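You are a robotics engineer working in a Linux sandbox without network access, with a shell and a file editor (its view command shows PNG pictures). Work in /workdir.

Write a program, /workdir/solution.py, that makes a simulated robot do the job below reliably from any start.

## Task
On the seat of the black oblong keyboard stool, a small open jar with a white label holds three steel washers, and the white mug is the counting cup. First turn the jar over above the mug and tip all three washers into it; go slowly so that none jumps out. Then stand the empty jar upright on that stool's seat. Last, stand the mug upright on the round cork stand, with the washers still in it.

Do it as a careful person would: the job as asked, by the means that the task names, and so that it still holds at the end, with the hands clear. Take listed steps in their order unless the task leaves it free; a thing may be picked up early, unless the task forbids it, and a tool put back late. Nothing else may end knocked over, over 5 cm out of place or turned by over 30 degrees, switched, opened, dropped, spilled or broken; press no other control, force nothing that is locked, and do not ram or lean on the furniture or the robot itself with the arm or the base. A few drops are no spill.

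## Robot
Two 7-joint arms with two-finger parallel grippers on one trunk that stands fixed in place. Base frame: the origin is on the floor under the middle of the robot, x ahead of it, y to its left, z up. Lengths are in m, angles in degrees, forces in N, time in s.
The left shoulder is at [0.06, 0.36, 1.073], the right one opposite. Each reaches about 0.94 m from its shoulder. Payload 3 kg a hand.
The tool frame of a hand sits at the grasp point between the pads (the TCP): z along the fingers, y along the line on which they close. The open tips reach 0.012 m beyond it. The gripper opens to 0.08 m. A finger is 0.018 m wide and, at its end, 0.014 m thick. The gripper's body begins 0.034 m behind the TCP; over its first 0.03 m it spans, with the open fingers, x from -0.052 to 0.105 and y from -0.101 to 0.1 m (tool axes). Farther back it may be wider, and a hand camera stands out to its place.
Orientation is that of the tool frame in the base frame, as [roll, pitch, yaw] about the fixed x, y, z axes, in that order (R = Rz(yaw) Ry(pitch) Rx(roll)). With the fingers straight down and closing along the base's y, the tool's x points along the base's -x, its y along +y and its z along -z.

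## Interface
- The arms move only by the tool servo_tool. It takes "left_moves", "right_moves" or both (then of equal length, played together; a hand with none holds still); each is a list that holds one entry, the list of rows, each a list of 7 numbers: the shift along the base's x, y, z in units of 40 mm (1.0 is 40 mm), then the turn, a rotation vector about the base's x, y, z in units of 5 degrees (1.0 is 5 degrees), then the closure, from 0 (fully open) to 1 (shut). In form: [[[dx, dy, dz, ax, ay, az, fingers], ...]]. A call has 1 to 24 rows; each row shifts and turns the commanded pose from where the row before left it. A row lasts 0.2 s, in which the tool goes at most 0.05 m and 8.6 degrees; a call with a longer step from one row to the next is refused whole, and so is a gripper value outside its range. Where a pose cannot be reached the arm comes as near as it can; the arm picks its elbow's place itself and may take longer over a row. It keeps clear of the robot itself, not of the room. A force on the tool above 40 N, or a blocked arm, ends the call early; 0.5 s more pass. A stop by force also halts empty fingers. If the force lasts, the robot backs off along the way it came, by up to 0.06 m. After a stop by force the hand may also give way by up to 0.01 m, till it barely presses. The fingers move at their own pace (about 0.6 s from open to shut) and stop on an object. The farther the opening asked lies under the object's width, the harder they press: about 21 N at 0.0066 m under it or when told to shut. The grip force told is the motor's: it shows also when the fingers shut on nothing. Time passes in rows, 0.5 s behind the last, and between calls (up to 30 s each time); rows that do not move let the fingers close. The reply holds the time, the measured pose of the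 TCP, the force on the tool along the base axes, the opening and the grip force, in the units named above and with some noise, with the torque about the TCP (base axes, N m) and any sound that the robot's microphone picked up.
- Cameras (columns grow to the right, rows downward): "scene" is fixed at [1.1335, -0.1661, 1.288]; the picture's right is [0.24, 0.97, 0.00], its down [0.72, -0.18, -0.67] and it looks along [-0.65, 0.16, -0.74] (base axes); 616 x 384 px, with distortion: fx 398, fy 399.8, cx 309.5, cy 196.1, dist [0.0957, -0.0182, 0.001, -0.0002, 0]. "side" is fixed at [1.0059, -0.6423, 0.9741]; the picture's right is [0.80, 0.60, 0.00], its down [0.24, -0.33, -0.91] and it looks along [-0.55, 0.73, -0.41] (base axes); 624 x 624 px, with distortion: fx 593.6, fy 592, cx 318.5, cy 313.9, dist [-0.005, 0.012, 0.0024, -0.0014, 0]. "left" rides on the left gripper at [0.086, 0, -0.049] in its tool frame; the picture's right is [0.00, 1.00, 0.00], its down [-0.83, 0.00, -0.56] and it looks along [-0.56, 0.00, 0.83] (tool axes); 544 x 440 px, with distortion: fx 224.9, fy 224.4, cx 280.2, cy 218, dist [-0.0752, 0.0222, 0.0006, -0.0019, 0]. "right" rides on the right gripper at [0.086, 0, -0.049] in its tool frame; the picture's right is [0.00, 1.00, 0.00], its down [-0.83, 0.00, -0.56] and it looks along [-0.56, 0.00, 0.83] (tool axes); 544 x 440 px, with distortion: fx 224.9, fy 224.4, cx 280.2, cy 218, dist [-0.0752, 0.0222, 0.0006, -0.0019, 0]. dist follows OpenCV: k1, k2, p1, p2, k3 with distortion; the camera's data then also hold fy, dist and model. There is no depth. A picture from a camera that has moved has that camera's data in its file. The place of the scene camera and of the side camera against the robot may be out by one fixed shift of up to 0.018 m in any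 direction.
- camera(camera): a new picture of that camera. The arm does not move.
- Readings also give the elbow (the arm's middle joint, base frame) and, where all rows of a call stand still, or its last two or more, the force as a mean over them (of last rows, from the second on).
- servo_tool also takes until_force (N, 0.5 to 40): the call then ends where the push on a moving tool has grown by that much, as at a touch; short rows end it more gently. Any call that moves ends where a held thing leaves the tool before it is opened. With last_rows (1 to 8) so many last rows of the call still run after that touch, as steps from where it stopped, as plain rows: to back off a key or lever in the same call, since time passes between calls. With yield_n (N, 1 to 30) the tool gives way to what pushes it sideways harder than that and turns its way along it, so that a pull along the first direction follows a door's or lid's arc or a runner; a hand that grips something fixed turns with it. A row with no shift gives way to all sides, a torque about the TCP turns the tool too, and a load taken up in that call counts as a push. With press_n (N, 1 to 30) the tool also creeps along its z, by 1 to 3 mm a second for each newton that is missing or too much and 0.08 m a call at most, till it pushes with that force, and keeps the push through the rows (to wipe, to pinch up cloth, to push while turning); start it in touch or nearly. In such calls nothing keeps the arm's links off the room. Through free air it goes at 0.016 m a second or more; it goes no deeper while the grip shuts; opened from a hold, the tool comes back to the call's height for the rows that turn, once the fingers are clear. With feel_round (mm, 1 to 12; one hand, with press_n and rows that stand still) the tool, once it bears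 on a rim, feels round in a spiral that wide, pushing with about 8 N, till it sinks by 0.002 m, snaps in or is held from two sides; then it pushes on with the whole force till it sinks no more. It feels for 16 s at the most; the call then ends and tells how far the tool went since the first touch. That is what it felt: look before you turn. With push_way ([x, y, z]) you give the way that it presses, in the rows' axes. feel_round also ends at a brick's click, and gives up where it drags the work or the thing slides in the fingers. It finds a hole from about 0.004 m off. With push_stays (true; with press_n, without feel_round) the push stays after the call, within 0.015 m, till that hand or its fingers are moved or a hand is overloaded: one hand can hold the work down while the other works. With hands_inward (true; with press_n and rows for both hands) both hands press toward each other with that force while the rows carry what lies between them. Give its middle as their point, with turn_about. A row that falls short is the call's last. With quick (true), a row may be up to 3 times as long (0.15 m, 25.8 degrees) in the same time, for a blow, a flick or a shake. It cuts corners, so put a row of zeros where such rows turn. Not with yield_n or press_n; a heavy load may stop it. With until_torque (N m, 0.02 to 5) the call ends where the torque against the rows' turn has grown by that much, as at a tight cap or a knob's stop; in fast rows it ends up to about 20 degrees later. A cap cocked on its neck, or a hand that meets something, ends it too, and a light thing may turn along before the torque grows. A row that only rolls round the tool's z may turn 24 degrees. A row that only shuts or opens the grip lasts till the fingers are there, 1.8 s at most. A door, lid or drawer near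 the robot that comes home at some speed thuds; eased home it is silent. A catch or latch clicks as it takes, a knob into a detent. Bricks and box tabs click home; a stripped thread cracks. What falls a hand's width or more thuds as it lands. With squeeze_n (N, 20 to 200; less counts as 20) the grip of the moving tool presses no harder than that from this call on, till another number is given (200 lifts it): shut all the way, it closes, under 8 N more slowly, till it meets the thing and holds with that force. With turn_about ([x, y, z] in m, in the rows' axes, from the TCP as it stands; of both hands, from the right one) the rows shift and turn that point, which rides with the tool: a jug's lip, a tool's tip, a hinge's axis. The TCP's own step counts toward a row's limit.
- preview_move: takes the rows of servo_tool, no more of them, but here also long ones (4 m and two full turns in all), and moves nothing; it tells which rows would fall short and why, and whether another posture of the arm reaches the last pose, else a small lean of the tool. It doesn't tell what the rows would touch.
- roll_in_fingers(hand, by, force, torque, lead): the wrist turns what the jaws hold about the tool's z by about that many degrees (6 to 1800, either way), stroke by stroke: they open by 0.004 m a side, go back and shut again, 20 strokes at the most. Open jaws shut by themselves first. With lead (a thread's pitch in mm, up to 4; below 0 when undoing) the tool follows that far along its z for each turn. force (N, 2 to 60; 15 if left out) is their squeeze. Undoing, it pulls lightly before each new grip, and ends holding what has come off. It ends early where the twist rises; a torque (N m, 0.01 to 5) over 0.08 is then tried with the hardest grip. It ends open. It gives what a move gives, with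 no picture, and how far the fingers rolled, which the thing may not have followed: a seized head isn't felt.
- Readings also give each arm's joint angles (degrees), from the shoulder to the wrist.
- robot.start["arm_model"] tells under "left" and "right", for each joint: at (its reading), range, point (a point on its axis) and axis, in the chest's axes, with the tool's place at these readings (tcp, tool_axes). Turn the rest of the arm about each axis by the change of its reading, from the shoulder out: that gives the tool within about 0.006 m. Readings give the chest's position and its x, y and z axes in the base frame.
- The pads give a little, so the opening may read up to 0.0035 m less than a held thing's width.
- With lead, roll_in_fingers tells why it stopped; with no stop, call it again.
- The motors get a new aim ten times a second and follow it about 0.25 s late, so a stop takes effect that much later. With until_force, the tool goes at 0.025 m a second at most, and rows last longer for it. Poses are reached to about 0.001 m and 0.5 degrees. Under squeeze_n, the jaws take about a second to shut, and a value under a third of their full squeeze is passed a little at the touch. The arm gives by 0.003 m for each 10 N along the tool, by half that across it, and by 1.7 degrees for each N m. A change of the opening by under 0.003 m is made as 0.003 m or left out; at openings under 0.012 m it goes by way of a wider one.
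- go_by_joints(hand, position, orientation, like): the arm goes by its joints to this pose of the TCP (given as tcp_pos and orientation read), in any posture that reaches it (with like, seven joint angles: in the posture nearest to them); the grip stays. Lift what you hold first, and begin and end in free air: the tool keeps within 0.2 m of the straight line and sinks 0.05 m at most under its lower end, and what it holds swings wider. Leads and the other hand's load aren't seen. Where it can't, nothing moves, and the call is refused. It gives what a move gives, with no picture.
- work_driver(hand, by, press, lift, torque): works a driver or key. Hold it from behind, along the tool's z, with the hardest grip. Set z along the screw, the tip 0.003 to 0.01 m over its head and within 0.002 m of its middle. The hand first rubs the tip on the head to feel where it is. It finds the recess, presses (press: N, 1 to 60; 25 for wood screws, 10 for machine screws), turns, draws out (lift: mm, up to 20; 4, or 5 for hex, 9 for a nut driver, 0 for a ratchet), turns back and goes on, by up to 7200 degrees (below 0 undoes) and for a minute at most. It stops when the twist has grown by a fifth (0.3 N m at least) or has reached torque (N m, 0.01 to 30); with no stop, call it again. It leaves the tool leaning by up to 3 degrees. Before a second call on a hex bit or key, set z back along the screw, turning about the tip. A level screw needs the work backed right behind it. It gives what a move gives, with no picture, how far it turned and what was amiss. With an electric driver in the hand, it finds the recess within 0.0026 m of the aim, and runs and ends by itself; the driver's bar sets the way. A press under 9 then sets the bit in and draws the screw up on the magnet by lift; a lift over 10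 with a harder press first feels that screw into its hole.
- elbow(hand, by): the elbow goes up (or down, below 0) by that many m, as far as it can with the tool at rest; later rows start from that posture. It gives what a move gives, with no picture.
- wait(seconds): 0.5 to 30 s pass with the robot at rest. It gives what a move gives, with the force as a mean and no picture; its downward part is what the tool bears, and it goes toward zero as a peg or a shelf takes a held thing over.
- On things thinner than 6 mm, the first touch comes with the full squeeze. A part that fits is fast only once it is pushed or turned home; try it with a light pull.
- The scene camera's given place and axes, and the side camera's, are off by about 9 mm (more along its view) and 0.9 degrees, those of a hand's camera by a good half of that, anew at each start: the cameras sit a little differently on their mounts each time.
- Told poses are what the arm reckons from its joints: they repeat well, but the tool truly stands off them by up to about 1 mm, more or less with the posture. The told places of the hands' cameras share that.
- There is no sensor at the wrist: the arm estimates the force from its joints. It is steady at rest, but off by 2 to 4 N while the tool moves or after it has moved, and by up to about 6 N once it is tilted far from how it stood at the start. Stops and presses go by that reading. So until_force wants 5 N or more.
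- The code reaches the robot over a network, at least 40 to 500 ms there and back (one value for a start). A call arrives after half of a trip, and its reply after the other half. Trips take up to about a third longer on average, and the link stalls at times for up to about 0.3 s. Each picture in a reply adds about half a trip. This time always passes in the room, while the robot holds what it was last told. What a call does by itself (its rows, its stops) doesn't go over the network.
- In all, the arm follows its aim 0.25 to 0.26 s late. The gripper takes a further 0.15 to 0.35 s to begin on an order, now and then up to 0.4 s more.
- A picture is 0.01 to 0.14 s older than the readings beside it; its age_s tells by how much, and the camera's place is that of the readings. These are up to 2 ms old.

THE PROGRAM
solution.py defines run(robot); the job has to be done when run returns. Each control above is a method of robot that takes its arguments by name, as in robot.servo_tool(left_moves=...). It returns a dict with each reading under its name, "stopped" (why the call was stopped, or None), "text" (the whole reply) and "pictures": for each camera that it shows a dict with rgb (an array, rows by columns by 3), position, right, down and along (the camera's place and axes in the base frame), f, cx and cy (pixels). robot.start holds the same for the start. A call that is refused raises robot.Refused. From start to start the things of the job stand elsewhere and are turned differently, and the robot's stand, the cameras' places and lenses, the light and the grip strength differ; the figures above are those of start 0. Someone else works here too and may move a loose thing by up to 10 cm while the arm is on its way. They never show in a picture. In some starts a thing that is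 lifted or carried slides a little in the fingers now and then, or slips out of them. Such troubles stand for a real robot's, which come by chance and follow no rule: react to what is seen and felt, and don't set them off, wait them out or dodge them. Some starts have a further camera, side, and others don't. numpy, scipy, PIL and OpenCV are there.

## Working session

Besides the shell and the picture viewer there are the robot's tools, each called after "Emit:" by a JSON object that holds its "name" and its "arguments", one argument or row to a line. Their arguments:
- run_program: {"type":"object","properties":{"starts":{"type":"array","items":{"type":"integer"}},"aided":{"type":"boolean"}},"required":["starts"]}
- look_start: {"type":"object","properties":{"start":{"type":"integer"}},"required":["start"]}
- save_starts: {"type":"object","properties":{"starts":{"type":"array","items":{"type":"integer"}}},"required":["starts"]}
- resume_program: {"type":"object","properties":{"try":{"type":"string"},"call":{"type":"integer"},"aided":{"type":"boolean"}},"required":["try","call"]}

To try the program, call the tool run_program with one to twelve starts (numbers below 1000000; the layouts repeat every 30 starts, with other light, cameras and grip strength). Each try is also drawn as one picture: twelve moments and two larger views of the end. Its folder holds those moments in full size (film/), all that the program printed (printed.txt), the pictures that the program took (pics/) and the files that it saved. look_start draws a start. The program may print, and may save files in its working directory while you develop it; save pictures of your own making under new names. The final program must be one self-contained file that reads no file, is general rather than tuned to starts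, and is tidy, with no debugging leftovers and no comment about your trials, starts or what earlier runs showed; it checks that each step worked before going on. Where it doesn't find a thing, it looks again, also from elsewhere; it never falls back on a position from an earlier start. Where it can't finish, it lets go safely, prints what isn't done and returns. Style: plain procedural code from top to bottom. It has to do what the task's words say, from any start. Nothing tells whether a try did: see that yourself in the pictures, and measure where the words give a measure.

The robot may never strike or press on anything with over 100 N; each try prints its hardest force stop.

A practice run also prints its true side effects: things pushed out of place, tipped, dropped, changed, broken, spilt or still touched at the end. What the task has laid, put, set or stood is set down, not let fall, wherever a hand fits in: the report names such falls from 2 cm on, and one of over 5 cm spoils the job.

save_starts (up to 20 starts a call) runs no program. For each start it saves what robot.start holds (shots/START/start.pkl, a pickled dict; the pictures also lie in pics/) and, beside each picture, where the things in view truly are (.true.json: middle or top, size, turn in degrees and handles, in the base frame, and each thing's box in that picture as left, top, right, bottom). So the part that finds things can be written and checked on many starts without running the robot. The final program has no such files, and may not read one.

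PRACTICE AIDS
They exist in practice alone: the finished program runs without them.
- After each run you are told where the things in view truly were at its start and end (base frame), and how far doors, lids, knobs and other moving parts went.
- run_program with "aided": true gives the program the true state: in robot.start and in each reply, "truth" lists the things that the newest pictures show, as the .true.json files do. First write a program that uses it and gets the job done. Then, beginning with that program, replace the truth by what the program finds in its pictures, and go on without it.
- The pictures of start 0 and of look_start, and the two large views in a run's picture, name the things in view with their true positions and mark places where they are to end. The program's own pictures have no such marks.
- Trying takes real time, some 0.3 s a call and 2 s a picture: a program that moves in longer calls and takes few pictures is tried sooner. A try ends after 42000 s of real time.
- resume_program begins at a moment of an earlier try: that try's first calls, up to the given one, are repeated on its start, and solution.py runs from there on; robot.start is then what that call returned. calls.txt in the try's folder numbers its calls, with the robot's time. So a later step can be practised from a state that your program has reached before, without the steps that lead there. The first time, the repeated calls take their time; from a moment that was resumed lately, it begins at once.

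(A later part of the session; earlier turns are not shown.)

```bash
cd /workdir && cat > events.py <<'EOF'
import sys,glob,re,pickle,numpy as np
for d in sorted(glob.glob(f'runs/{sys.argv[1]}_*'),key=lambda s:int(s.split('start')[1])):
    if len(sys.argv)>2 and d.split('start')[1] not in sys.argv[2:]: continue
    L=open(d+'/log.txt').read().split('\n'); out=[]; last={}; cal=False; errs=[]
    for l in L:
        if 'mount' in l: cal=True; out.append(l[l.index('mug'):] if 'mug [' in l else ''); continue
        if not cal: 
            if 'TEXT' in l: out.append(l[:150])
            continue
        m=re.search(r'find_in_hand view:(\w+) \w+ -> P\[(.*?)\]',l)
        if m:
            p=np.array(eval(m[2]))*1000
            if m[1] in last and np.abs(p-last[m[1]]).max()>3.5: out.append(f'{l.split()[0]} slid {m[1]} {(p-last[m[1]]).round()}')
            last[m[1]]=p
        if ' grasp ' in l: last.pop(l.split()[2],None)
        if 'TEXT' in l and not any(k in l for k in('every row is in reach','changed by as much')): out.append(re.sub(r'\s+',' ',l)[:150])
        elif ('-> False' in l and 'until_force=6' not in l) or ('-> None' in l and 'carry_mug' not in l) or 'Error' in l or ('until_force=6' in l and '-> True' in l): out.append(re.sub(r'\s+',' ',re.sub(r'P\[.*?\]z\[.*?\]','P',l))[:110])
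    bc=[float(l.split()[-1]) for l in L if 'bottom_contrast' in l and 'None' not in l]; ws=[float(l.split()[-1]) for l in L if 'washer_score' in l]
    print(d[5:],'bc',np.round(bc,2).tolist(),'ws',np.round(ws,2).tolist(),out[0] if out else '')
    for o in out[1:]: print('     ',o)
EOF
python3 events.py 011
```

```text
011_start3 bc [1.06, 1.11, 1.09, 0.11, 0.09] ws [0.16, 0.15, 0.16, 0.72] 9.1     TEXT servo_tool 4 left joints allow a turn about the tool's z of: [120.0, -360.0]
      10.4     TEXT servo_tool 6 left joints allow a turn about the tool's z of: [100.0, -360.0]
      13.1     TEXT servo_tool 8 left joints allow a turn about the tool's z of: [80.0, -330.0]
      15.5     TEXT servo_tool 10 left joints allow a turn about the tool's z of: [110.0, -360.0]
      22.2     TEXT servo_tool 12 right joints allow a turn about the tool's z of: [140.0, -300.0]
      23.3     TEXT servo_tool 14 right joints allow a turn about the tool's z of: [110.0, -320.0]
      25.6     TEXT servo_tool 16 right joints allow a turn about the tool's z of: [140.0, -240.0]
      28.8     TEXT servo_tool 18 right joints allow a turn about the tool's z of: [140.0, -300.0]
      mug [ 1.7 -0.9  0.6] jar [ 1.  -0.4  0.1] stand [ 1.6 -0.9  0.6]
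      31.5 TEXT servo_tool 19 left joints allow a turn about the tool's z of: [120.0, -360.0]
      38.2 TEXT servo_tool 21 left joints allow a turn about the tool's z of: [110.0, -360.0]
      41.0 TEXT servo_tool 22 right joints allow a turn about the tool's z of: [150.0, -290.0]
      42.7 TEXT servo_tool 25 right joints allow a turn about the tool's z of: [140.0, -240.0]
      45.8 TEXT servo_tool 28 right joints allow a turn about the tool's z of: [130.0, -230.0]
      49.0 TEXT servo_tool 30 right joints allow a turn about the tool's z of: [120.0, -230.0]
      53.2 TEXT servo_tool 32 right joints allow a turn about the tool's z of: [120.0, -230.0]
      56.1 TEXT servo_tool 33 right joints allow a turn about the tool's z of: [120.0, -240.0]
      58.8 TEXT servo_tool 36 right joints allow a turn about the tool's z of: [140.0, -230.0]
      58.8 TEXT servo_tool 36 stopped in row 6 (right hand): the held thing left the tool; the commanded pose is now the measured one
      62.6 glide right [P,P,P] 0.010 4 -> False
      62.6 tip_jar -> False
      62.6 TEXT servo_tool 37 right joints allow a turn about the tool's z of: [140.0, -230.0]
      64.5 TEXT servo_tool 38 right joints allow a turn about the tool's z of: [160.0, -240.0]
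      67.6 TEXT servo_tool 39 right joints allow a turn about the tool's z of: [150.0, -290.0]
      69.5 TEXT servo_tool 40 left joints allow a turn about the tool's z of: [120.0, -360.0]
      71.4 TEXT servo_tool 42 left joints allow a turn about the tool's z of: [100.0, -360.0]
      73.8 TEXT servo_tool 44 left joints allow a turn about the tool's z of: [80.0, -360.0]
      76.3 TEXT servo_tool 45 right joints allow a turn about the tool's z of: [150.0, -290.0]
      77.9 TEXT servo_tool 48 right joints allow a turn about the tool's z of: [120.0, -240.0]
      81.3 confirmed view:right jar -> False
      81.3 take_jar -> False
      81.3 TEXT servo_tool 50 right joints allow a turn about the tool's z of: [150.0, -290.0]
      83.9 TEXT servo_tool 51 left joints allow a turn about the tool's z of: [100.0, -360.0]
      85.9 TEXT servo_tool 53 left joints allow a turn about the tool's z of: [80.0, -360.0]
      88.5 TEXT servo_tool 54 right joints allow a turn about the tool's z of: [150.0, -290.0]
      90.3 TEXT servo_tool 57 right joints allow a turn about the tool's z of: [130.0, -240.0]
      93.3 TEXT servo_tool 60 right joints allow a turn about the tool's z of: [120.0, -240.0]
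      96.6 TEXT servo_tool 62 right joints allow a turn about the tool's z of: [120.0, -240.0]
      100.8 TEXT servo_tool 64 right joints allow a turn about the tool's z of: [120.0, -240.0]
      103.7 TEXT servo_tool 65 right joints allow a turn about the tool's z of: [120.0, -240.0]
      105.9 TEXT preview_move 67 right hand would fall short: row 10, 11, 12, 13, 14, 15, 16, 17, 18, 19, 20, 21, 22 (row 10: joint 2, 5 at its end (1 is at
      105.9 reachable right list23 -> False
      105.9 TEXT preview_move 68 right hand would fall short: row 1, 2, 3, 4, 5, 6, 7, 8, 9, 10, 11, 12, 13, 14, 15, 16, 17, 18, 19, 20, 21, 22, 23 (row 1: 
      105.9 reachable right list23 -> False
      105.9 TEXT preview_move 69 right hand would fall short: row 1, 2, 3, 4, 5, 6, 7, 8, 9, 10, 11, 12, 13, 14, 15, 16, 17, 18, 19, 20, 21, 22, 23 (row 1: 
      105.9 reachable right list23 -> False
      105.9 TEXT servo_tool 71 right joints allow a turn about the tool's z of: [140.0, -190.0]
      113.6 TEXT servo_tool 74 right joints allow a turn about the tool's z of: [240.0, -80.0]
      120.9 TEXT servo_tool 75 right joints allow a turn about the tool's z of: [250.0, -80.0]
      122.0 TEXT servo_tool 77 right joints allow a turn about the tool's z of: [270.0, -50.0]
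      128.5 TEXT servo_tool 78 right joints allow a turn about the tool's z of: [300.0, -20.0]
      128.5 TEXT servo_tool 78 heard: thud
      134.2 TEXT servo_tool 79 right joints allow a turn about the tool's z of: [320.0, -10.0]
      140.0 TEXT servo_tool 81 right joints allow a turn about the tool's z of: [230.0, -90.0]
      145.7 TEXT servo_tool 82 right joints allow a turn about the tool's z of: [140.0, -190.0]
      150.8 TEXT servo_tool 86 right joints allow a turn about the tool's z of: [120.0, -240.0]
      157.3 TEXT servo_tool 88 right joints allow a turn about the tool's z of: [120.0, -240.0]
      161.4 TEXT servo_tool 90 right joints allow a turn about the tool's z of: [120.0, -240.0]
      163.8 TEXT servo_tool 91 right joints allow a turn about the tool's z of: [140.0, -240.0]
      166.8 TEXT servo_tool 92 right joints allow a turn about the tool's z of: [150.0, -300.0]
      168.5 TEXT servo_tool 93 left joints allow a turn about the tool's z of: [100.0, -360.0]
      170.5 TEXT servo_tool 95 left joints allow a turn about the tool's z of: [80.0, -360.0]
      173.2 TEXT servo_tool 96 right joints allow a turn about the tool's z of: [150.0, -290.0]
      175.0 TEXT servo_tool 98 right joints allow a turn about the tool's z of: [150.0, -300.0]
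      177.4 TEXT servo_tool 99 left joints allow a turn about the tool's z of: [100.0, -360.0]
      179.3 TEXT servo_tool 101 left joints allow a turn about the tool's z of: [90.0, -360.0]
      181.8 TEXT servo_tool 104 left joints allow a turn about the tool's z of: [50.0, -330.0]
      185.3 TEXT servo_tool 106 left joints allow a turn about the tool's z of: [50.0, -330.0]
      189.7 TEXT servo_tool 108 left joints allow a turn about the tool's z of: [50.0, -330.0]
      191.9 TEXT servo_tool 111 left joints allow a turn about the tool's z of: [50.0, -330.0]
      195.2 TEXT servo_tool 114 left joints allow a turn about the tool's z of: [50.0, -360.0]
      200.2 TEXT servo_tool 117 left joints allow a turn about the tool's z of: [50.0, -360.0]
      205.7 TEXT servo_tool 119 left joints allow a turn about the tool's z of: [50.0, -360.0]
      208.0 TEXT servo_tool 120 left joints allow a turn about the tool's z of: [50.0, -360.0]
      210.1 TEXT servo_tool 121 left joints allow a turn about the tool's z of: [90.0, -360.0]
      212.1 TEXT servo_tool 124 left joints allow a turn about the tool's z of: [80.0, -360.0]
011_start5 bc [1.09, 0.07, 0.05] ws [0.14, 0.69] 8.3     TEXT servo_tool 4 left joints allow a turn about the tool's z of: [190.0, -360.0]
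      9.1     TEXT servo_tool 6 left joints allow a turn about the tool's z of: [120.0, -360.0]
      10.8     TEXT servo_tool 8 left joints allow a turn about the tool's z of: [80.0, -320.0]
      12.6     TEXT servo_tool 10 left joints allow a turn about the tool's z of: [120.0, -360.0]
      18.1     TEXT servo_tool 12 right joints allow a turn about the tool's z of: [150.0, -300.0]
      18.9     TEXT servo_tool 14 right joints allow a turn about the tool's z of: [110.0, -310.0]
      20.2     TEXT servo_tool 16 right joints allow a turn about the tool's z of: [120.0, -240.0]
      22.5     TEXT servo_tool 18 right joints allow a turn about the tool's z of: [150.0, -290.0]
      mug [ 2.3 -1.2  1. ] jar [ 1.4 -0.6  1.2] stand [ 2.2 -1.4  2. ]
      24.4 TEXT servo_tool 19 left joints allow a turn about the tool's z of: [110.0, -340.0]
      30.6 TEXT servo_tool 21 left joints allow a turn about the tool's z of: [120.0, -360.0]
      32.4 TEXT servo_tool 22 right joints allow a turn about the tool's z of: [160.0, -280.0]
      33.5 TEXT servo_tool 25 right joints allow a turn about the tool's z of: [120.0, -240.0]
      35.5 TEXT servo_tool 28 right joints allow a turn about the tool's z of: [120.0, -240.0]
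      37.5 TEXT servo_tool 30 right joints allow a turn about the tool's z of: [120.0, -240.0]
      40.9 TEXT servo_tool 32 right joints allow a turn about the tool's z of: [120.0, -240.0]
      42.7 TEXT servo_tool 33 right joints allow a turn about the tool's z of: [120.0, -240.0]
      44.5 TEXT servo_tool 36 right joints allow a turn about the tool's z of: [160.0, -190.0]
      49.0 TEXT servo_tool 39 right joints allow a turn about the tool's z of: [260.0, -80.0]
      55.1 TEXT servo_tool 40 right joints allow a turn about the tool's z of: [260.0, -80.0]
      55.8 TEXT servo_tool 42 right joints allow a turn about the tool's z of: [290.0, -50.0]
      61.4 TEXT servo_tool 43 right joints allow a turn about the tool's z of: [310.0, -20.0]
      61.4 TEXT servo_tool 43 heard: thud, thud
      66.9 TEXT servo_tool 44 right joints allow a turn about the tool's z of: [330.0, -10.0]
      71.9 TEXT servo_tool 46 right joints allow a turn about the tool's z of: [250.0, -90.0]
      77.3 TEXT servo_tool 47 right joints allow a turn about the tool's z of: [160.0, -190.0]
      82.1 TEXT servo_tool 51 right joints allow a turn about the tool's z of: [120.0, -240.0]
      86.7 TEXT servo_tool 53 right joints allow a turn about the tool's z of: [120.0, -240.0]
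      90.2 TEXT servo_tool 55 right joints allow a turn about the tool's z of: [120.0, -240.0]
      91.7 TEXT servo_tool 56 right joints allow a turn about the tool's z of: [130.0, -240.0]
      94.7 TEXT servo_tool 57 right joints allow a turn about the tool's z of: [160.0, -290.0]
      96.5 TEXT servo_tool 58 left joints allow a turn about the tool's z of: [110.0, -340.0]
      98.1 TEXT servo_tool 60 left joints allow a turn about the tool's z of: [120.0, -360.0]
      99.9 TEXT servo_tool 61 right joints allow a turn about the tool's z of: [170.0, -280.0]
      101.2 TEXT servo_tool 63 right joints allow a turn about the tool's z of: [160.0, -290.0]
      102.6 TEXT servo_tool 64 left joints allow a turn about the tool's z of: [110.0, -340.0]
      104.2 TEXT servo_tool 66 left joints allow a turn about the tool's z of: [100.0, -360.0]
      106.2 TEXT servo_tool 69 left joints allow a turn about the tool's z of: [60.0, -320.0]
      108.8 TEXT servo_tool 71 left joints allow a turn about the tool's z of: [60.0, -320.0]
      112.2 TEXT servo_tool 73 left joints allow a turn about the tool's z of: [60.0, -320.0]
      114.2 TEXT servo_tool 76 left joints allow a turn about the tool's z of: [60.0, -320.0]
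      116.0 TEXT servo_tool 79 left joints allow a turn about the tool's z of: [60.0, -340.0]
      119.1 TEXT servo_tool 82 left joints allow a turn about the tool's z of: [50.0, -360.0]
      122.4 TEXT servo_tool 85 left joints allow a turn about the tool's z of: [50.0, -360.0]
      126.2 TEXT servo_tool 87 left joints allow a turn about the tool's z of: [50.0, -360.0]
      127.7 TEXT servo_tool 88 left joints allow a turn about the tool's z of: [60.0, -360.0]
      129.4 TEXT servo_tool 89 left joints allow a turn about the tool's z of: [100.0, -360.0]
      131.1 TEXT servo_tool 92 left joints allow a turn about the tool's z of: [90.0, -360.0]
011_start9 bc [1.09, 0.08, 0.19] ws [0.15, 0.61] 8.4     TEXT servo_tool 4 left joints allow a turn about the tool's z of: [120.0, -360.0]
      9.3     TEXT servo_tool 6 left joints allow a turn about the tool's z of: [100.0, -360.0]
      11.1     TEXT servo_tool 8 left joints allow a turn about the tool's z of: [80.0, -330.0]
      12.8     TEXT servo_tool 10 left joints allow a turn about the tool's z of: [110.0, -360.0]
      18.4     TEXT servo_tool 12 right joints allow a turn about the tool's z of: [140.0, -300.0]
      19.2     TEXT servo_tool 14 right joints allow a turn about the tool's z of: [100.0, -320.0]
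      20.7     TEXT servo_tool 16 right joints allow a turn about the tool's z of: [150.0, -240.0]
      23.1     TEXT servo_tool 18 right joints allow a turn about the tool's z of: [140.0, -300.0]
      mug [ 0.8 -0.6 -0.1] jar [ 0.  -0.6 -1.4] stand [ 1.4  0.6 -0.3]
      25.0 TEXT servo_tool 19 left joints allow a turn about the tool's z of: [120.0, -360.0]
      30.8 TEXT servo_tool 21 left joints allow a turn about the tool's z of: [110.0, -360.0]
      33.4 TEXT servo_tool 22 right joints allow a turn about the tool's z of: [140.0, -290.0]
      34.6 TEXT servo_tool 25 right joints allow a turn about the tool's z of: [140.0, -240.0]
      36.7 TEXT servo_tool 28 right joints allow a turn about the tool's z of: [130.0, -230.0]
      38.8 TEXT servo_tool 30 right joints allow a turn about the tool's z of: [120.0, -230.0]
      42.3 TEXT servo_tool 32 right joints allow a turn about the tool's z of: [120.0, -230.0]
      44.2 TEXT servo_tool 33 right joints allow a turn about the tool's z of: [130.0, -240.0]
      46.0 TEXT servo_tool 36 right joints allow a turn about the tool's z of: [160.0, -180.0]
      50.7 TEXT servo_tool 39 right joints allow a turn about the tool's z of: [250.0, -70.0]
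      56.8 TEXT servo_tool 40 right joints allow a turn about the tool's z of: [260.0, -70.0]
      57.6 TEXT servo_tool 42 right joints allow a turn about the tool's z of: [290.0, -40.0]
      63.2 TEXT servo_tool 43 right joints allow a turn about the tool's z of: [310.0, -20.0]
      63.2 TEXT servo_tool 43 heard: thud
      68.7 TEXT servo_tool 44 right joints allow a turn about the tool's z of: [330.0, 0.0]
      73.8 TEXT servo_tool 46 right joints allow a turn about the tool's z of: [250.0, -80.0]
      79.2 TEXT servo_tool 47 right joints allow a turn about the tool's z of: [160.0, -180.0]
      84.0 slid right [-6.  0.  2.]
      84.0 TEXT servo_tool 51 right joints allow a turn about the tool's z of: [130.0, -230.0]
      87.6 slid right [-6.  0.  3.]
      87.6 TEXT servo_tool 53 right joints allow a turn about the tool's z of: [130.0, -230.0]
      90.7 TEXT servo_tool 55 right joints allow a turn about the tool's z of: [130.0, -230.0]
      92.2 TEXT servo_tool 56 right joints allow a turn about the tool's z of: [140.0, -240.0]
      95.1 TEXT servo_tool 57 right joints allow a turn about the tool's z of: [150.0, -290.0]
      96.7 TEXT servo_tool 58 left joints allow a turn about the tool's z of: [120.0, -360.0]
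      99.1 TEXT servo_tool 60 left joints allow a turn about the tool's z of: [110.0, -360.0]
      101.7 TEXT servo_tool 61 right joints allow a turn about the tool's z of: [150.0, -290.0]
      102.9 TEXT servo_tool 63 right joints allow a turn about the tool's z of: [150.0, -290.0]
      104.5 TEXT servo_tool 64 left joints allow a turn about the tool's z of: [120.0, -360.0]
< truncated lines 163-483 >
... z of: [100.0, -360.0]
011_start17 bc [1.1, 0.09, 0.2] ws [0.13, 0.56] 8.3     TEXT servo_tool 4 left joints allow a turn about the tool's z of: [200.0, -360.0]
      9.1     TEXT servo_tool 6 left joints allow a turn about the tool's z of: [130.0, -200.0]
      11.2     TEXT servo_tool 8 left joints allow a turn about the tool's z of: [80.0, -320.0]
      13.1     TEXT servo_tool 10 left joints allow a turn about the tool's z of: [120.0, -360.0]
      19.0     TEXT servo_tool 12 right joints allow a turn about the tool's z of: [150.0, -290.0]
      19.8     TEXT servo_tool 14 right joints allow a turn about the tool's z of: [110.0, -310.0]
      22.1     TEXT servo_tool 16 right joints allow a turn about the tool's z of: [120.0, -240.0]
      25.3     TEXT servo_tool 18 right joints allow a turn about the tool's z of: [160.0, -290.0]
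      mug [ 0.2 -1.2  0.6] jar [-0.4 -0.6  0.2] stand [-0.9  0.8  0.5]
      27.2 TEXT servo_tool 19 left joints allow a turn about the tool's z of: [110.0, -340.0]
      32.6 TEXT servo_tool 21 left joints allow a turn about the tool's z of: [120.0, -360.0]
      34.5 TEXT servo_tool 22 right joints allow a turn about the tool's z of: [160.0, -280.0]
      35.8 TEXT servo_tool 25 right joints allow a turn about the tool's z of: [120.0, -240.0]
      37.9 TEXT servo_tool 28 right joints allow a turn about the tool's z of: [120.0, -240.0]
      40.1 TEXT servo_tool 30 right joints allow a turn about the tool's z of: [120.0, -240.0]
      43.7 TEXT servo_tool 32 right joints allow a turn about the tool's z of: [120.0, -240.0]
      45.7 TEXT servo_tool 33 right joints allow a turn about the tool's z of: [120.0, -240.0]
      47.5 TEXT servo_tool 36 right joints allow a turn about the tool's z of: [160.0, -190.0]
      52.4 TEXT servo_tool 39 right joints allow a turn about the tool's z of: [250.0, -80.0]
      58.5 TEXT servo_tool 40 right joints allow a turn about the tool's z of: [260.0, -80.0]
      59.4 TEXT servo_tool 42 right joints allow a turn about the tool's z of: [290.0, -50.0]
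      65.1 TEXT servo_tool 43 right joints allow a turn about the tool's z of: [310.0, -20.0]
      70.5 TEXT servo_tool 44 right joints allow a turn about the tool's z of: [330.0, -10.0]
      75.7 TEXT servo_tool 46 right joints allow a turn about the tool's z of: [250.0, -90.0]
      81.2 TEXT servo_tool 47 right joints allow a turn about the tool's z of: [160.0, -190.0]
      86.0 TEXT servo_tool 51 right joints allow a turn about the tool's z of: [130.0, -240.0]
      90.8 TEXT servo_tool 53 right joints allow a turn about the tool's z of: [120.0, -240.0]
      94.9 TEXT servo_tool 55 right joints allow a turn about the tool's z of: [120.0, -240.0]
      96.5 TEXT servo_tool 56 right joints allow a turn about the tool's z of: [130.0, -240.0]
      99.4 TEXT servo_tool 57 right joints allow a turn about the tool's z of: [160.0, -290.0]
      100.8 TEXT servo_tool 58 left joints allow a turn about the tool's z of: [110.0, -340.0]
      102.5 TEXT servo_tool 60 left joints allow a turn about the tool's z of: [120.0, -360.0]
      104.4 TEXT servo_tool 61 right joints allow a turn about the tool's z of: [160.0, -280.0]
      105.7 TEXT servo_tool 63 right joints allow a turn about the tool's z of: [160.0, -290.0]
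      107.4 TEXT servo_tool 64 left joints allow a turn about the tool's z of: [110.0, -340.0]
      109.8 TEXT servo_tool 66 left joints allow a turn about the tool's z of: [100.0, -360.0]
      111.9 TEXT servo_tool 69 left joints allow a turn about the tool's z of: [60.0, -320.0]
      114.6 TEXT servo_tool 71 left joints allow a turn about the tool's z of: [60.0, -310.0]
      118.9 TEXT servo_tool 73 left joints allow a turn about the tool's z of: [60.0, -310.0]
      120.4 TEXT servo_tool 76 left joints allow a turn about the tool's z of: [60.0, -320.0]
      122.7 TEXT servo_tool 79 left joints allow a turn about the tool's z of: [60.0, -340.0]
      126.0 TEXT servo_tool 82 left joints allow a turn about the tool's z of: [50.0, -360.0]
      129.9 TEXT servo_tool 85 left joints allow a turn about the tool's z of: [50.0, -360.0]
      134.2 TEXT servo_tool 87 left joints allow a turn about the tool's z of: [50.0, -360.0]
      135.7 TEXT servo_tool 88 left joints allow a turn about the tool's z of: [60.0, -360.0]
      137.5 TEXT servo_tool 89 left joints allow a turn about the tool's z of: [100.0, -360.0]
      138.9 TEXT servo_tool 92 left joints allow a turn about the tool's z of: [90.0, -360.0]
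011_start18 bc [1.09, 0.07, 0.09] ws [0.14, 0.7] 8.1     TEXT servo_tool 4 left joints allow a turn about the tool's z of: [110.0, -360.0]
      8.9     TEXT servo_tool 6 left joints allow a turn about the tool's z of: [130.0, -360.0]
      10.8     TEXT servo_tool 8 left joints allow a turn about the tool's z of: [80.0, -320.0]
      12.5     TEXT servo_tool 10 left joints allow a turn about the tool's z of: [120.0, -360.0]
      17.9     TEXT servo_tool 12 right joints allow a turn about the tool's z of: [150.0, -290.0]
      18.7     TEXT servo_tool 14 right joints allow a turn about the tool's z of: [110.0, -310.0]
      20.0     TEXT servo_tool 16 right joints allow a turn about the tool's z of: [120.0, -240.0]
      22.3     TEXT servo_tool 18 right joints allow a turn about the tool's z of: [150.0, -290.0]
      mug [ 1.3 -1.4  0.8] jar [ 0.4 -0.8  0.2] stand [ 2.3 -1.1  1.1]
      24.0 TEXT servo_tool 19 left joints allow a turn about the tool's z of: [110.0, -340.0]
      28.4 TEXT servo_tool 21 left joints allow a turn about the tool's z of: [120.0, -360.0]
      30.1 TEXT servo_tool 22 right joints allow a turn about the tool's z of: [160.0, -280.0]
      31.3 TEXT servo_tool 25 right joints allow a turn about the tool's z of: [120.0, -240.0]
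      33.2 TEXT servo_tool 28 right joints allow a turn about the tool's z of: [120.0, -240.0]
      35.1 TEXT servo_tool 30 right joints allow a turn about the tool's z of: [120.0, -240.0]
      38.5 TEXT servo_tool 32 right joints allow a turn about the tool's z of: [120.0, -240.0]
      40.3 TEXT servo_tool 33 right joints allow a turn about the tool's z of: [120.0, -240.0]
      42.1 TEXT servo_tool 36 right joints allow a turn about the tool's z of: [160.0, -190.0]
      46.7 TEXT servo_tool 39 right joints allow a turn about the tool's z of: [250.0, -80.0]
      52.5 TEXT servo_tool 40 right joints allow a turn about the tool's z of: [260.0, -80.0]
      53.3 TEXT servo_tool 42 right joints allow a turn about the tool's z of: [290.0, -50.0]
      58.9 TEXT servo_tool 43 right joints allow a turn about the tool's z of: [310.0, -20.0]
      58.9 TEXT servo_tool 43 heard: thud, thud
      64.2 TEXT servo_tool 44 right joints allow a turn about the tool's z of: [330.0, -10.0]
      69.3 TEXT servo_tool 46 right joints allow a turn about the tool's z of: [250.0, -90.0]
      74.7 TEXT servo_tool 47 right joints allow a turn about the tool's z of: [160.0, -190.0]
      79.4 TEXT servo_tool 51 right joints allow a turn about the tool's z of: [120.0, -240.0]
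      83.8 TEXT servo_tool 53 right joints allow a turn about the tool's z of: [120.0, -240.0]
      87.3 TEXT servo_tool 55 right joints allow a turn about the tool's z of: [120.0, -240.0]
      88.7 TEXT servo_tool 56 right joints allow a turn about the tool's z of: [130.0, -240.0]
      91.5 TEXT servo_tool 57 right joints allow a turn about the tool's z of: [160.0, -290.0]
      93.1 TEXT servo_tool 58 left joints allow a turn about the tool's z of: [110.0, -340.0]
      94.7 TEXT servo_tool 60 left joints allow a turn about the tool's z of: [120.0, -360.0]
      96.4 TEXT servo_tool 61 right joints allow a turn about the tool's z of: [160.0, -280.0]
      97.6 TEXT servo_tool 63 right joints allow a turn about the tool's z of: [160.0, -290.0]
      99.1 TEXT servo_tool 64 left joints allow a turn about the tool's z of: [110.0, -340.0]
      100.7 TEXT servo_tool 66 left joints allow a turn about the tool's z of: [100.0, -360.0]
      103.4 TEXT servo_tool 69 left joints allow a turn about the tool's z of: [60.0, -320.0]
      106.8 TEXT servo_tool 71 left joints allow a turn about the tool's z of: [60.0, -310.0]
      110.1 TEXT servo_tool 73 left joints allow a turn about the tool's z of: [60.0, -310.0]
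      111.8 TEXT servo_tool 76 left joints allow a turn about the tool's z of: [60.0, -320.0]
      113.7 TEXT servo_tool 79 left joints allow a turn about the tool's z of: [60.0, -340.0]
      116.7 TEXT servo_tool 82 left joints allow a turn about the tool's z of: [50.0, -360.0]
      120.0 TEXT servo_tool 85 left joints allow a turn about the tool's z of: [50.0, -360.0]
      124.0 TEXT servo_tool 87 left joints allow a turn about the tool's z of: [50.0, -360.0]
      125.4 TEXT servo_tool 88 left joints allow a turn about the tool's z of: [50.0, -360.0]
      127.2 TEXT servo_tool 89 left joints allow a turn about the tool's z of: [100.0, -360.0]
      128.5 TEXT servo_tool 92 left joints allow a turn about the tool's z of: [90.0, -360.0]
011_start19 bc [1.08, 1.06, 0.15, 0.19] ws [0.13, 0.14, 0.53] 9.1     TEXT servo_tool 4 left joints allow a turn about the tool's z of: [190.0, -360.0]
      10.2     TEXT servo_tool 6 left joints allow a turn about the tool's z of: [120.0, -360.0]
      12.6     TEXT servo_tool 8 left joints allow a turn about the tool's z of: [80.0, -320.0]
      15.0     TEXT servo_tool 10 left joints allow a turn about the tool's z of: [120.0, -360.0]
      21.4     TEXT servo_tool 12 right joints allow a turn about the tool's z of: [150.0, -290.0]
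      22.5     TEXT servo_tool 14 right joints allow a turn about the tool's z of: [110.0, -310.0]
      25.2     TEXT servo_tool 16 right joints allow a turn about the tool's z of: [120.0, -240.0]
      28.2     TEXT servo_tool 18 right joints allow a turn about the tool's z of: [150.0, -290.0]
      mug [-0.3  0.4  0.9] jar [-0.8  0.5  0. ] stand [-0.8  1.3  1.8]
      30.7 TEXT servo_tool 19 left joints allow a turn about the tool's z of: [110.0, -340.0]
      36.9 TEXT servo_tool 21 left joints allow a turn about the tool's z of: [120.0, -360.0]
      40.2 TEXT servo_tool 22 right joints allow a turn about the tool's z of: [160.0, -280.0]
      41.6 TEXT servo_tool 25 right joints allow a turn about the tool's z of: [120.0, -240.0]
      45.3 TEXT servo_tool 28 right joints allow a turn about the tool's z of: [120.0, -240.0]
      48.3 TEXT servo_tool 30 right joints allow a turn about the tool's z of: [120.0, -240.0]
      52.3 TEXT servo_tool 32 right joints allow a turn about the tool's z of: [120.0, -240.0]
      54.9 TEXT servo_tool 33 right joints allow a turn about the tool's z of: [120.0, -240.0]
      57.5 jar_sits_well -> False
      57.5 tip_jar -> False
      57.5 TEXT servo_tool 38 right joints allow a turn about the tool's z of: [120.0, -240.0]
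      61.7 TEXT servo_tool 39 right joints allow a turn about the tool's z of: [120.0, -240.0]
      64.9 TEXT servo_tool 41 right joints allow a turn about the tool's z of: [120.0, -240.0]
      67.0 TEXT servo_tool 42 right joints allow a turn about the tool's z of: [120.0, -240.0]
      70.1 TEXT servo_tool 43 right joints allow a turn about the tool's z of: [160.0, -290.0]
      72.1 TEXT servo_tool 44 left joints allow a turn about the tool's z of: [110.0, -340.0]
      74.1 TEXT servo_tool 46 left joints allow a turn about the tool's z of: [120.0, -360.0]
      76.7 TEXT servo_tool 47 right joints allow a turn about the tool's z of: [160.0, -280.0]
      78.4 TEXT servo_tool 50 right joints allow a turn about the tool's z of: [120.0, -240.0]
      81.4 TEXT servo_tool 53 right joints allow a turn about the tool's z of: [120.0, -240.0]
      84.6 TEXT servo_tool 55 right joints allow a turn about the tool's z of: [120.0, -240.0]
      88.6 TEXT servo_tool 57 right joints allow a turn about the tool's z of: [120.0, -240.0]
      91.1 TEXT servo_tool 58 right joints allow a turn about the tool's z of: [120.0, -240.0]
      93.2 TEXT servo_tool 61 right joints allow a turn about the tool's z of: [160.0, -190.0]
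      97.8 TEXT servo_tool 64 right joints allow a turn about the tool's z of: [260.0, -80.0]
      104.9 TEXT servo_tool 65 right joints allow a turn about the tool's z of: [260.0, -80.0]
      106.0 TEXT servo_tool 67 right joints allow a turn about the tool's z of: [290.0, -50.0]
      112.2 TEXT servo_tool 68 right joints allow a turn about the tool's z of: [320.0, -20.0]
      112.2 TEXT servo_tool 68 heard: thud, thud, thud
      117.9 TEXT servo_tool 69 right joints allow a turn about the tool's z of: [330.0, -10.0]
      123.5 TEXT servo_tool 71 right joints allow a turn about the tool's z of: [250.0, -90.0]
      129.2 TEXT servo_tool 72 right joints allow a turn about the tool's z of: [160.0, -190.0]
      134.2 TEXT servo_tool 76 right joints allow a turn about the tool's z of: [130.0, -250.0]
      139.3 TEXT servo_tool 78 right joints allow a turn about the tool's z of: [120.0, -240.0]
      143.4 TEXT servo_tool 80 right joints allow a turn about the tool's z of: [120.0, -240.0]
      145.6 TEXT servo_tool 81 right joints allow a turn about the tool's z of: [140.0, -250.0]
      148.7 TEXT servo_tool 82 right joints allow a turn about the tool's z of: [160.0, -290.0]
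      150.3 TEXT servo_tool 83 left joints allow a turn about the tool's z of: [110.0, -340.0]
      153.0 TEXT servo_tool 85 left joints allow a turn about the tool's z of: [120.0, -360.0]
      155.4 TEXT servo_tool 86 right joints allow a turn about the tool's z of: [170.0, -280.0]
      156.9 TEXT servo_tool 88 right joints allow a turn about the tool's z of: [160.0, -290.0]
      159.1 TEXT servo_tool 89 left joints allow a turn about the tool's z of: [110.0, -340.0]
      161.0 TEXT servo_tool 91 left joints allow a turn about the tool's z of: [100.0, -360.0]
      163.7 TEXT servo_tool 94 left joints allow a turn about the tool's z of: [60.0, -320.0]
      167.4 TEXT servo_tool 96 left joints allow a turn about the tool's z of: [60.0, -310.0]
      171.5 TEXT servo_tool 98 left joints allow a turn about the tool's z of: [60.0, -310.0]
      174.3 TEXT servo_tool 101 left joints allow a turn about the tool's z of: [60.0, -320.0]
      177.2 TEXT servo_tool 104 left joints allow a turn about the tool's z of: [60.0, -340.0]
      181.5 TEXT servo_tool 107 left joints allow a turn about the tool's z of: [60.0, -360.0]
      185.8 TEXT servo_tool 110 left joints allow a turn about the tool's z of: [50.0, -360.0]
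      190.6 TEXT servo_tool 112 left joints allow a turn about the tool's z of: [50.0, -360.0]
      193.1 TEXT servo_tool 113 left joints allow a turn about the tool's z of: [60.0, -360.0]
      195.4 TEXT servo_tool 114 left joints allow a turn about the tool's z of: [100.0, -360.0]
      197.3 TEXT servo_tool 117 left joints allow a turn about the tool's z of: [90.0, -360.0]
```

```bash
cd /workdir && ls && cat mk.sh && wc -l src/*.py && cat src/a_model.py && cat src/z_dev.py && cat events.py
```

```text
data.py
e1.py
e2.py
e3.py
ev.py
events.py
geo.py
kin.py
lib.py
mk.sh
mont.py
pics
runs
shots
show.py
solution.py
src
start0
summ.py
t1.py
t10.py
t2.py
t3.py
t4.py
t5.py
t6.py
t7.py
t8.py
t9.py
v
vis.py
#!/bin/bash
cd /workdir/src; cat a_model.py b_vision.py c_motion.py d_task.py > ../solution.py
[ "$1" = dev ] && cat z_dev.py >> ../solution.py
python3 -c "import ast;ast.parse(open('/workdir/solution.py').read())"
  172 src/a_model.py
  268 src/b_vision.py
  157 src/c_motion.py
  342 src/d_task.py
   50 src/z_dev.py
  989 total
"""Tips the washers from the jar into the mug, stands the jar on the seat and the mug on the cork stand.

The hand cameras follow three circles of known size: the mug's rim, the white ring on the jar's neck and
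the top of the stand. The right hand handles the jar, the left hand the mug, and the free hand watches.
A pose is a pair (position, rotation matrix). A thing's pose has its origin in the middle of its circle,
z along its axis and, for the mug, x toward the handle.
"""
import cv2
import numpy as np
from scipy.optimize import least_squares
from scipy.spatial.transform import Rotation

UP = np.array([0.0, 0.0, 1.0])
HANDS = ("left", "right")
CAMERA = np.array([0.086, 0.0, -0.049])
POSTURE = {"left": [20, 50, 0, 90, 0, 0, -165], "right": [6, 70, 7, 76, 121, 30, 9]}
GAZE = {"left": (-25, 65), "right": (40, 45)}

# Each circle's radius, half its thickness and its height over the thing's foot.
RING = {"mug": (0.0379, 0.0021, 0.095), "jar": (0.0229, 0.0017, 0.0695), "stand": (0.0495, 0.0, 0.02),
        "washer": (0.0088, 0.003, 0.003)}
# Each thing's outline, as heights over its foot and the radii there.
SHAPE = {"mug": ([0, 0.097], [0.04, 0.04]), "jar": ([0, 0.056, 0.072, 0.086], [0.029, 0.029, 0.0255, 0.023]),
         "stand": ([0, 0.02], [0.05, 0.05])}
HANDLE = ((0.04, 0.077), (-0.008, 0.008), (-0.08, -0.007))
MOUTH_RADIUS, MOUTH_HEIGHT = 0.0205, 0.0165

# The pour: the hand's roll and pitch, and how far the jar's lip stays beside and before the mug's axis.
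POUR = np.array([(0, 16, 0.125, 0.0), (45, 16, 0.075, 0.0), (90, 16, 0.015, 0.0), (105, 15, 0.008, 0.0),
                 (120, 13, 0.007, 0.003), (135, 10, 0.007, 0.007), (150, 8, 0.006, 0.009), (165, 5, 0.004, 0.009)])
JAR_GRIP_HEIGHT = 0.046
OPEN, AJAR, SHUT = 0.0, 0.55, 1.0

now = {}      # the newest readings
aim = {}      # hand: commanded pose
closure = {}  # hand: commanded closure
mount = {}    # hand: shift and turn of its camera against the told place
place = {}    # thing: pose where it was last seen standing
held = {}     # hand: (thing, its pose in the tool frame)
spots = []    # poses in which the jar can stand on the seat


# ---------------------------------------------------------------- geometry

def unit(v):
    return v / (np.linalg.norm(v, axis=-1, keepdims=True) + 1e-12)


def level(v):
    return unit(v * [1, 1, 0])


def heading(degrees):
    return np.array([np.cos(np.radians(degrees)), np.sin(np.radians(degrees)), 0.0])


def turn_onto(a, b):
    normal = np.cross(a, b)
    return Rotation.from_rotvec(unit(normal) * np.arctan2(np.linalg.norm(normal), a @ b)).as_matrix()


def facing(azimuth, pitch, roll=0.0):
    """The tool's rotation with the fingers toward azimuth, pitched down, and the camera on top at roll 0."""
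    z = heading(azimuth) * np.cos(np.radians(pitch)) - UP * np.sin(np.radians(pitch))
    y = heading(azimuth - 90)
    return np.column_stack([np.cross(y, z), y, z]) @ Rotation.from_euler("z", roll, degrees=True).as_matrix()


def compose(a, b):
    return a[0] + a[1] @ b[0], a[1] @ b[1]


def inverse(pose):
    return -pose[1].T @ pose[0], pose[1].T


def shifted(pose, by):
    return pose[0] + by, pose[1]


def placed(pose, points):
    return pose[0] + points @ pose[1].T


def distance(a, b):
    return np.linalg.norm(a[0] - b[0])


def lean(pose):
    return np.degrees(np.arccos(np.clip(pose[1][2, 2], -1, 1)))


def between(start, poses, step, turn):
    """Poses along straight legs through the given ones, at most step (m) and turn (degrees) apart."""
    result = []
    for end in poses:
        rotation = Rotation.from_matrix(end[1] @ start[1].T).as_rotvec()
        count = int(np.ceil(max(distance(start, end) / step, np.degrees(np.linalg.norm(rotation)) / turn, 1e-9)))
        for share in np.arange(1, count + 1) / count:
            result.append((start[0] + share * (end[0] - start[0]),
                           Rotation.from_rotvec(share * rotation).as_matrix() @ start[1]))
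        start = end
    return result


def circle(radius, count):
    angle = np.arange(count) * 2 * np.pi / count
    return radius * np.column_stack([np.cos(angle), np.sin(angle), np.zeros(count)])


def box_points(box, step):
    ticks = [np.linspace(a, b, int(np.ceil(abs(b - a) / step)) + 1) for a, b in box]
    grid = np.stack(np.meshgrid(*ticks, indexing="ij"), -1)
    outside = np.ones(grid.shape[:3], bool)
    outside[1:-1, 1:-1, 1:-1] = False
    return grid[outside]


def hand_parts(width, step):
    """Points on the fingers, the palm and then the other parts of a hand, in the tool frame."""
    boxes = []
    for side in (1, -1):
        boxes.append(((-0.009, 0.009), (side * width / 2, side * (width / 2 + 0.015)), (-0.01, 0.012)))
        boxes.append(((-0.0105, 0.0105), (side * (width / 2 + 0.003), side * (width / 2 + 0.027)), (-0.034, -0.012)))
    boxes += [((-0.023, 0.023), (-0.101, 0.101), (-0.064, -0.034)), ((-0.032, 0.032), (-0.104, 0.104), (-0.125, -0.064)),
              ((-0.052, -0.02), (-0.02, 0.02), (-0.08, -0.038)), ((-0.046, 0.046), (-0.046, 0.046), (-0.25, -0.1)),
              ((0.068, 0.105), (-0.016, 0.016), (-0.075, -0.034)), ((0.03, 0.07), (-0.008, 0.008), (-0.1, -0.06))]
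    return [box_points(box, step) for box in boxes]


def hand_points(width):
    return np.vstack(hand_parts(width, 0.009))


def thing_parts(thing):
    heights, radii = SHAPE[thing]
    body = np.vstack([circle(np.interp(h, heights, radii), 32) + UP * (h - RING[thing][2])
                      for h in np.linspace(0, heights[-1], 13)])
    return [body, box_points(HANDLE, 0.008)] if thing == "mug" else [body]


def thing_points(thing, pose):
    return placed(pose, np.vstack(thing_parts(thing)))


def foot(thing, pose):
    return pose[0] - RING[thing][2] * pose[1][:, 2]


def gap(points, things, hollow=False):
    """The least distance from the points to these standing things."""
    least = 1.0
    for thing in set(things) & set(place):
        local = placed(inverse(place[thing]), points)
        heights, radii = SHAPE[thing]
        radial = np.hypot(local[:, 0], local[:, 1]) - radii[0]
        if hollow and thing == "mug":
            radial = np.abs(radial + RING["mug"][1]) - RING["mug"][1]
        over = local[:, 2] + RING[thing][2] - heights[-1]
        least = min(least, np.hypot(np.maximum(radial, 0), np.maximum(over, 0)).min())
        if thing == "mug":
            low, high = np.array(HANDLE).T
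            least = min(least, np.linalg.norm(local - np.clip(local, low, high), axis=1).min())
    return least


def clearance(points, poses, things, hollow=False):
    """The least gap of tool-frame points on their way through the poses."""
    way = poses[:1] + between(poses[0], poses[1:], 0.012, 6)
    return gap(np.vstack([placed(pose, points) for pose in way]), things, hollow)




# ================= dev wrapper
import pickle, time, traceback
_LOG = open('log.txt', 'w'); _SH = []; _T = {}
def _log(*a): print('%.1f' % now.get('time_s', 0), *a, file=_LOG, flush=True)
def _f(x):
    if isinstance(x, np.ndarray): return str(np.round(x, 4).tolist()) if x.size < 8 else 'arr'
    if isinstance(x, tuple) and len(x) == 2 and isinstance(x[1], np.ndarray) and x[1].shape == (3, 3): return f'P{_f(x[0])}z{_f(x[1][:,2].round(2))}'
    if isinstance(x, dict): return 'view:' + x.get('hand', '') if 'rgb' in x else 'dict'
    if isinstance(x, (list, tuple)): return '[' + ','.join(map(_f, x)) + ']' if len(x) < 5 else f'list{len(x)}'
    if isinstance(x, float): return '%.3f' % x
    if isinstance(x, _Robot): return ''
    return str(x)
def _wrap(name):
    f = globals()[name]
    def g(*a, **k):
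        r = f(*a, **k); _log('  ' * (name in ('find', 'glide', 'reachable')), name, *map(_f, a), *[f'{n}={_f(v)}' for n, v in k.items()], '->', _f(r))
        if name == 'find' and r and a[1] in _T: _log('      err', a[1], ((r[0] - _T[a[1]]) * 1000).round(1))
        if name == 'calibrate': _log('mount', *[_f(m) for m in mount.values()], *[f'{t} {((place[t][0] - _T[t]) * 1000).round(1)}' for t in place if t in _T])
        return r
    globals()[name] = g
for _n in ('find find_in_hand glide reachable inspect confirmed calibrate choose_grasp choose_pour choose_pinch take_jar tip_jar '
           'jar_sits_well bring_jar_back lower grasp take_mug carry_mug bottom_contrast washer_score').split(): _wrap(_n)
class _Robot:
    def __init__(s, robot): s.robot = robot; s.start = robot.start; s.Refused = robot.Refused; s.n = 0
    def __getattr__(s, name):
        def call(**k):
            r = getattr(s.robot, name)(**k); s.n += 1
            for t in r.get('truth', []):
                c = np.array(t.get('centre', [0, 0, 0.]))
                if t['name'] == 'small jar': _T['jar'] = c + [0.0018, 0, 0.0265]
                if t['name'] == 'cork record stand': _T['stand'] = c + [0, 0, 0.01]
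                if t['name'] == 'mug': _T['mug'] = c - 0.0168 * heading(t['yaw']) + [0, 0, 0.0475]
            if name == 'camera':
                _SH.append({**{a: b for a, b in now.items() if a != 'arm_model'}, **r, 'tag': str(len(_SH)), 'mount': dict(mount), 'place': dict(place), 'held': dict(held)}); _log('picture', len(_SH) - 1, k['camera'])
            else:
                known = ('time_s', 'left_', 'right_', 'chest')
                for l in r['text'].split('\n'):
                    if not l.startswith(known): _log('    TEXT', name, s.n, l[:230])
                if name != 'preview_move':
                    h = 'left' if 'left_moves' in k or k.get('hand') == 'left' else 'right'
                    _log('        ', name, s.n, h, r[h + '_tcp_pos'], 'w', r[h + '_width'], 'F', r[h + '_contact_force'], 'q', r[h + '_joint angles'])
            return r
        return call
_run = run
def run(robot):
    try: _run(_Robot(robot))
    except Exception: traceback.print_exc(file=_LOG); _LOG.flush(); print(traceback.format_exc()[-600:])
    finally: pickle.dump(_SH, open('shots.pkl', 'wb'))
import sys,glob,re,pickle,numpy as np
for d in sorted(glob.glob(f'runs/{sys.argv[1]}_*'),key=lambda s:int(s.split('start')[1])):
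    if len(sys.argv)>2 and d.split('start')[1] not in sys.argv[2:]: continue
    L=open(d+'/log.txt').read().split('\n'); out=[]; last={}; cal=False; errs=[]
    for l in L:
        if 'mount' in l: cal=True; out.append(l[l.index('mug'):] if 'mug [' in l else ''); continue
        if not cal: 
            if 'TEXT' in l: out.append(l[:150])
            continue
        m=re.search(r'find_in_hand view:(\w+) \w+ -> P\[(.*?)\]',l)
        if m:
            p=np.array(eval(m[2]))*1000
            if m[1] in last and np.abs(p-last[m[1]]).max()>3.5: out.append(f'{l.split()[0]} slid {m[1]} {(p-last[m[1]]).round()}')
            last[m[1]]=p
        if ' grasp ' in l: last.pop(l.split()[2],None)
        if 'TEXT' in l and not any(k in l for k in('every row is in reach','changed by as much')): out.append(re.sub(r'\s+',' ',l)[:150])
        elif ('-> False' in l and 'until_force=6' not in l) or ('-> None' in l and 'carry_mug' not in l) or 'Error' in l or ('until_force=6' in l and '-> True' in l): out.append(re.sub(r'\s+',' ',re.sub(r'P\[.*?\]z\[.*?\]','P',l))[:110])
    bc=[float(l.split()[-1]) for l in L if 'bottom_contrast' in l and 'None' not in l]; ws=[float(l.split()[-1]) for l in L if 'washer_score' in l]
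    print(d[5:],'bc',np.round(bc,2).tolist(),'ws',np.round(ws,2).tolist(),out[0] if out else '')
    for o in out[1:]: print('     ',o)
```

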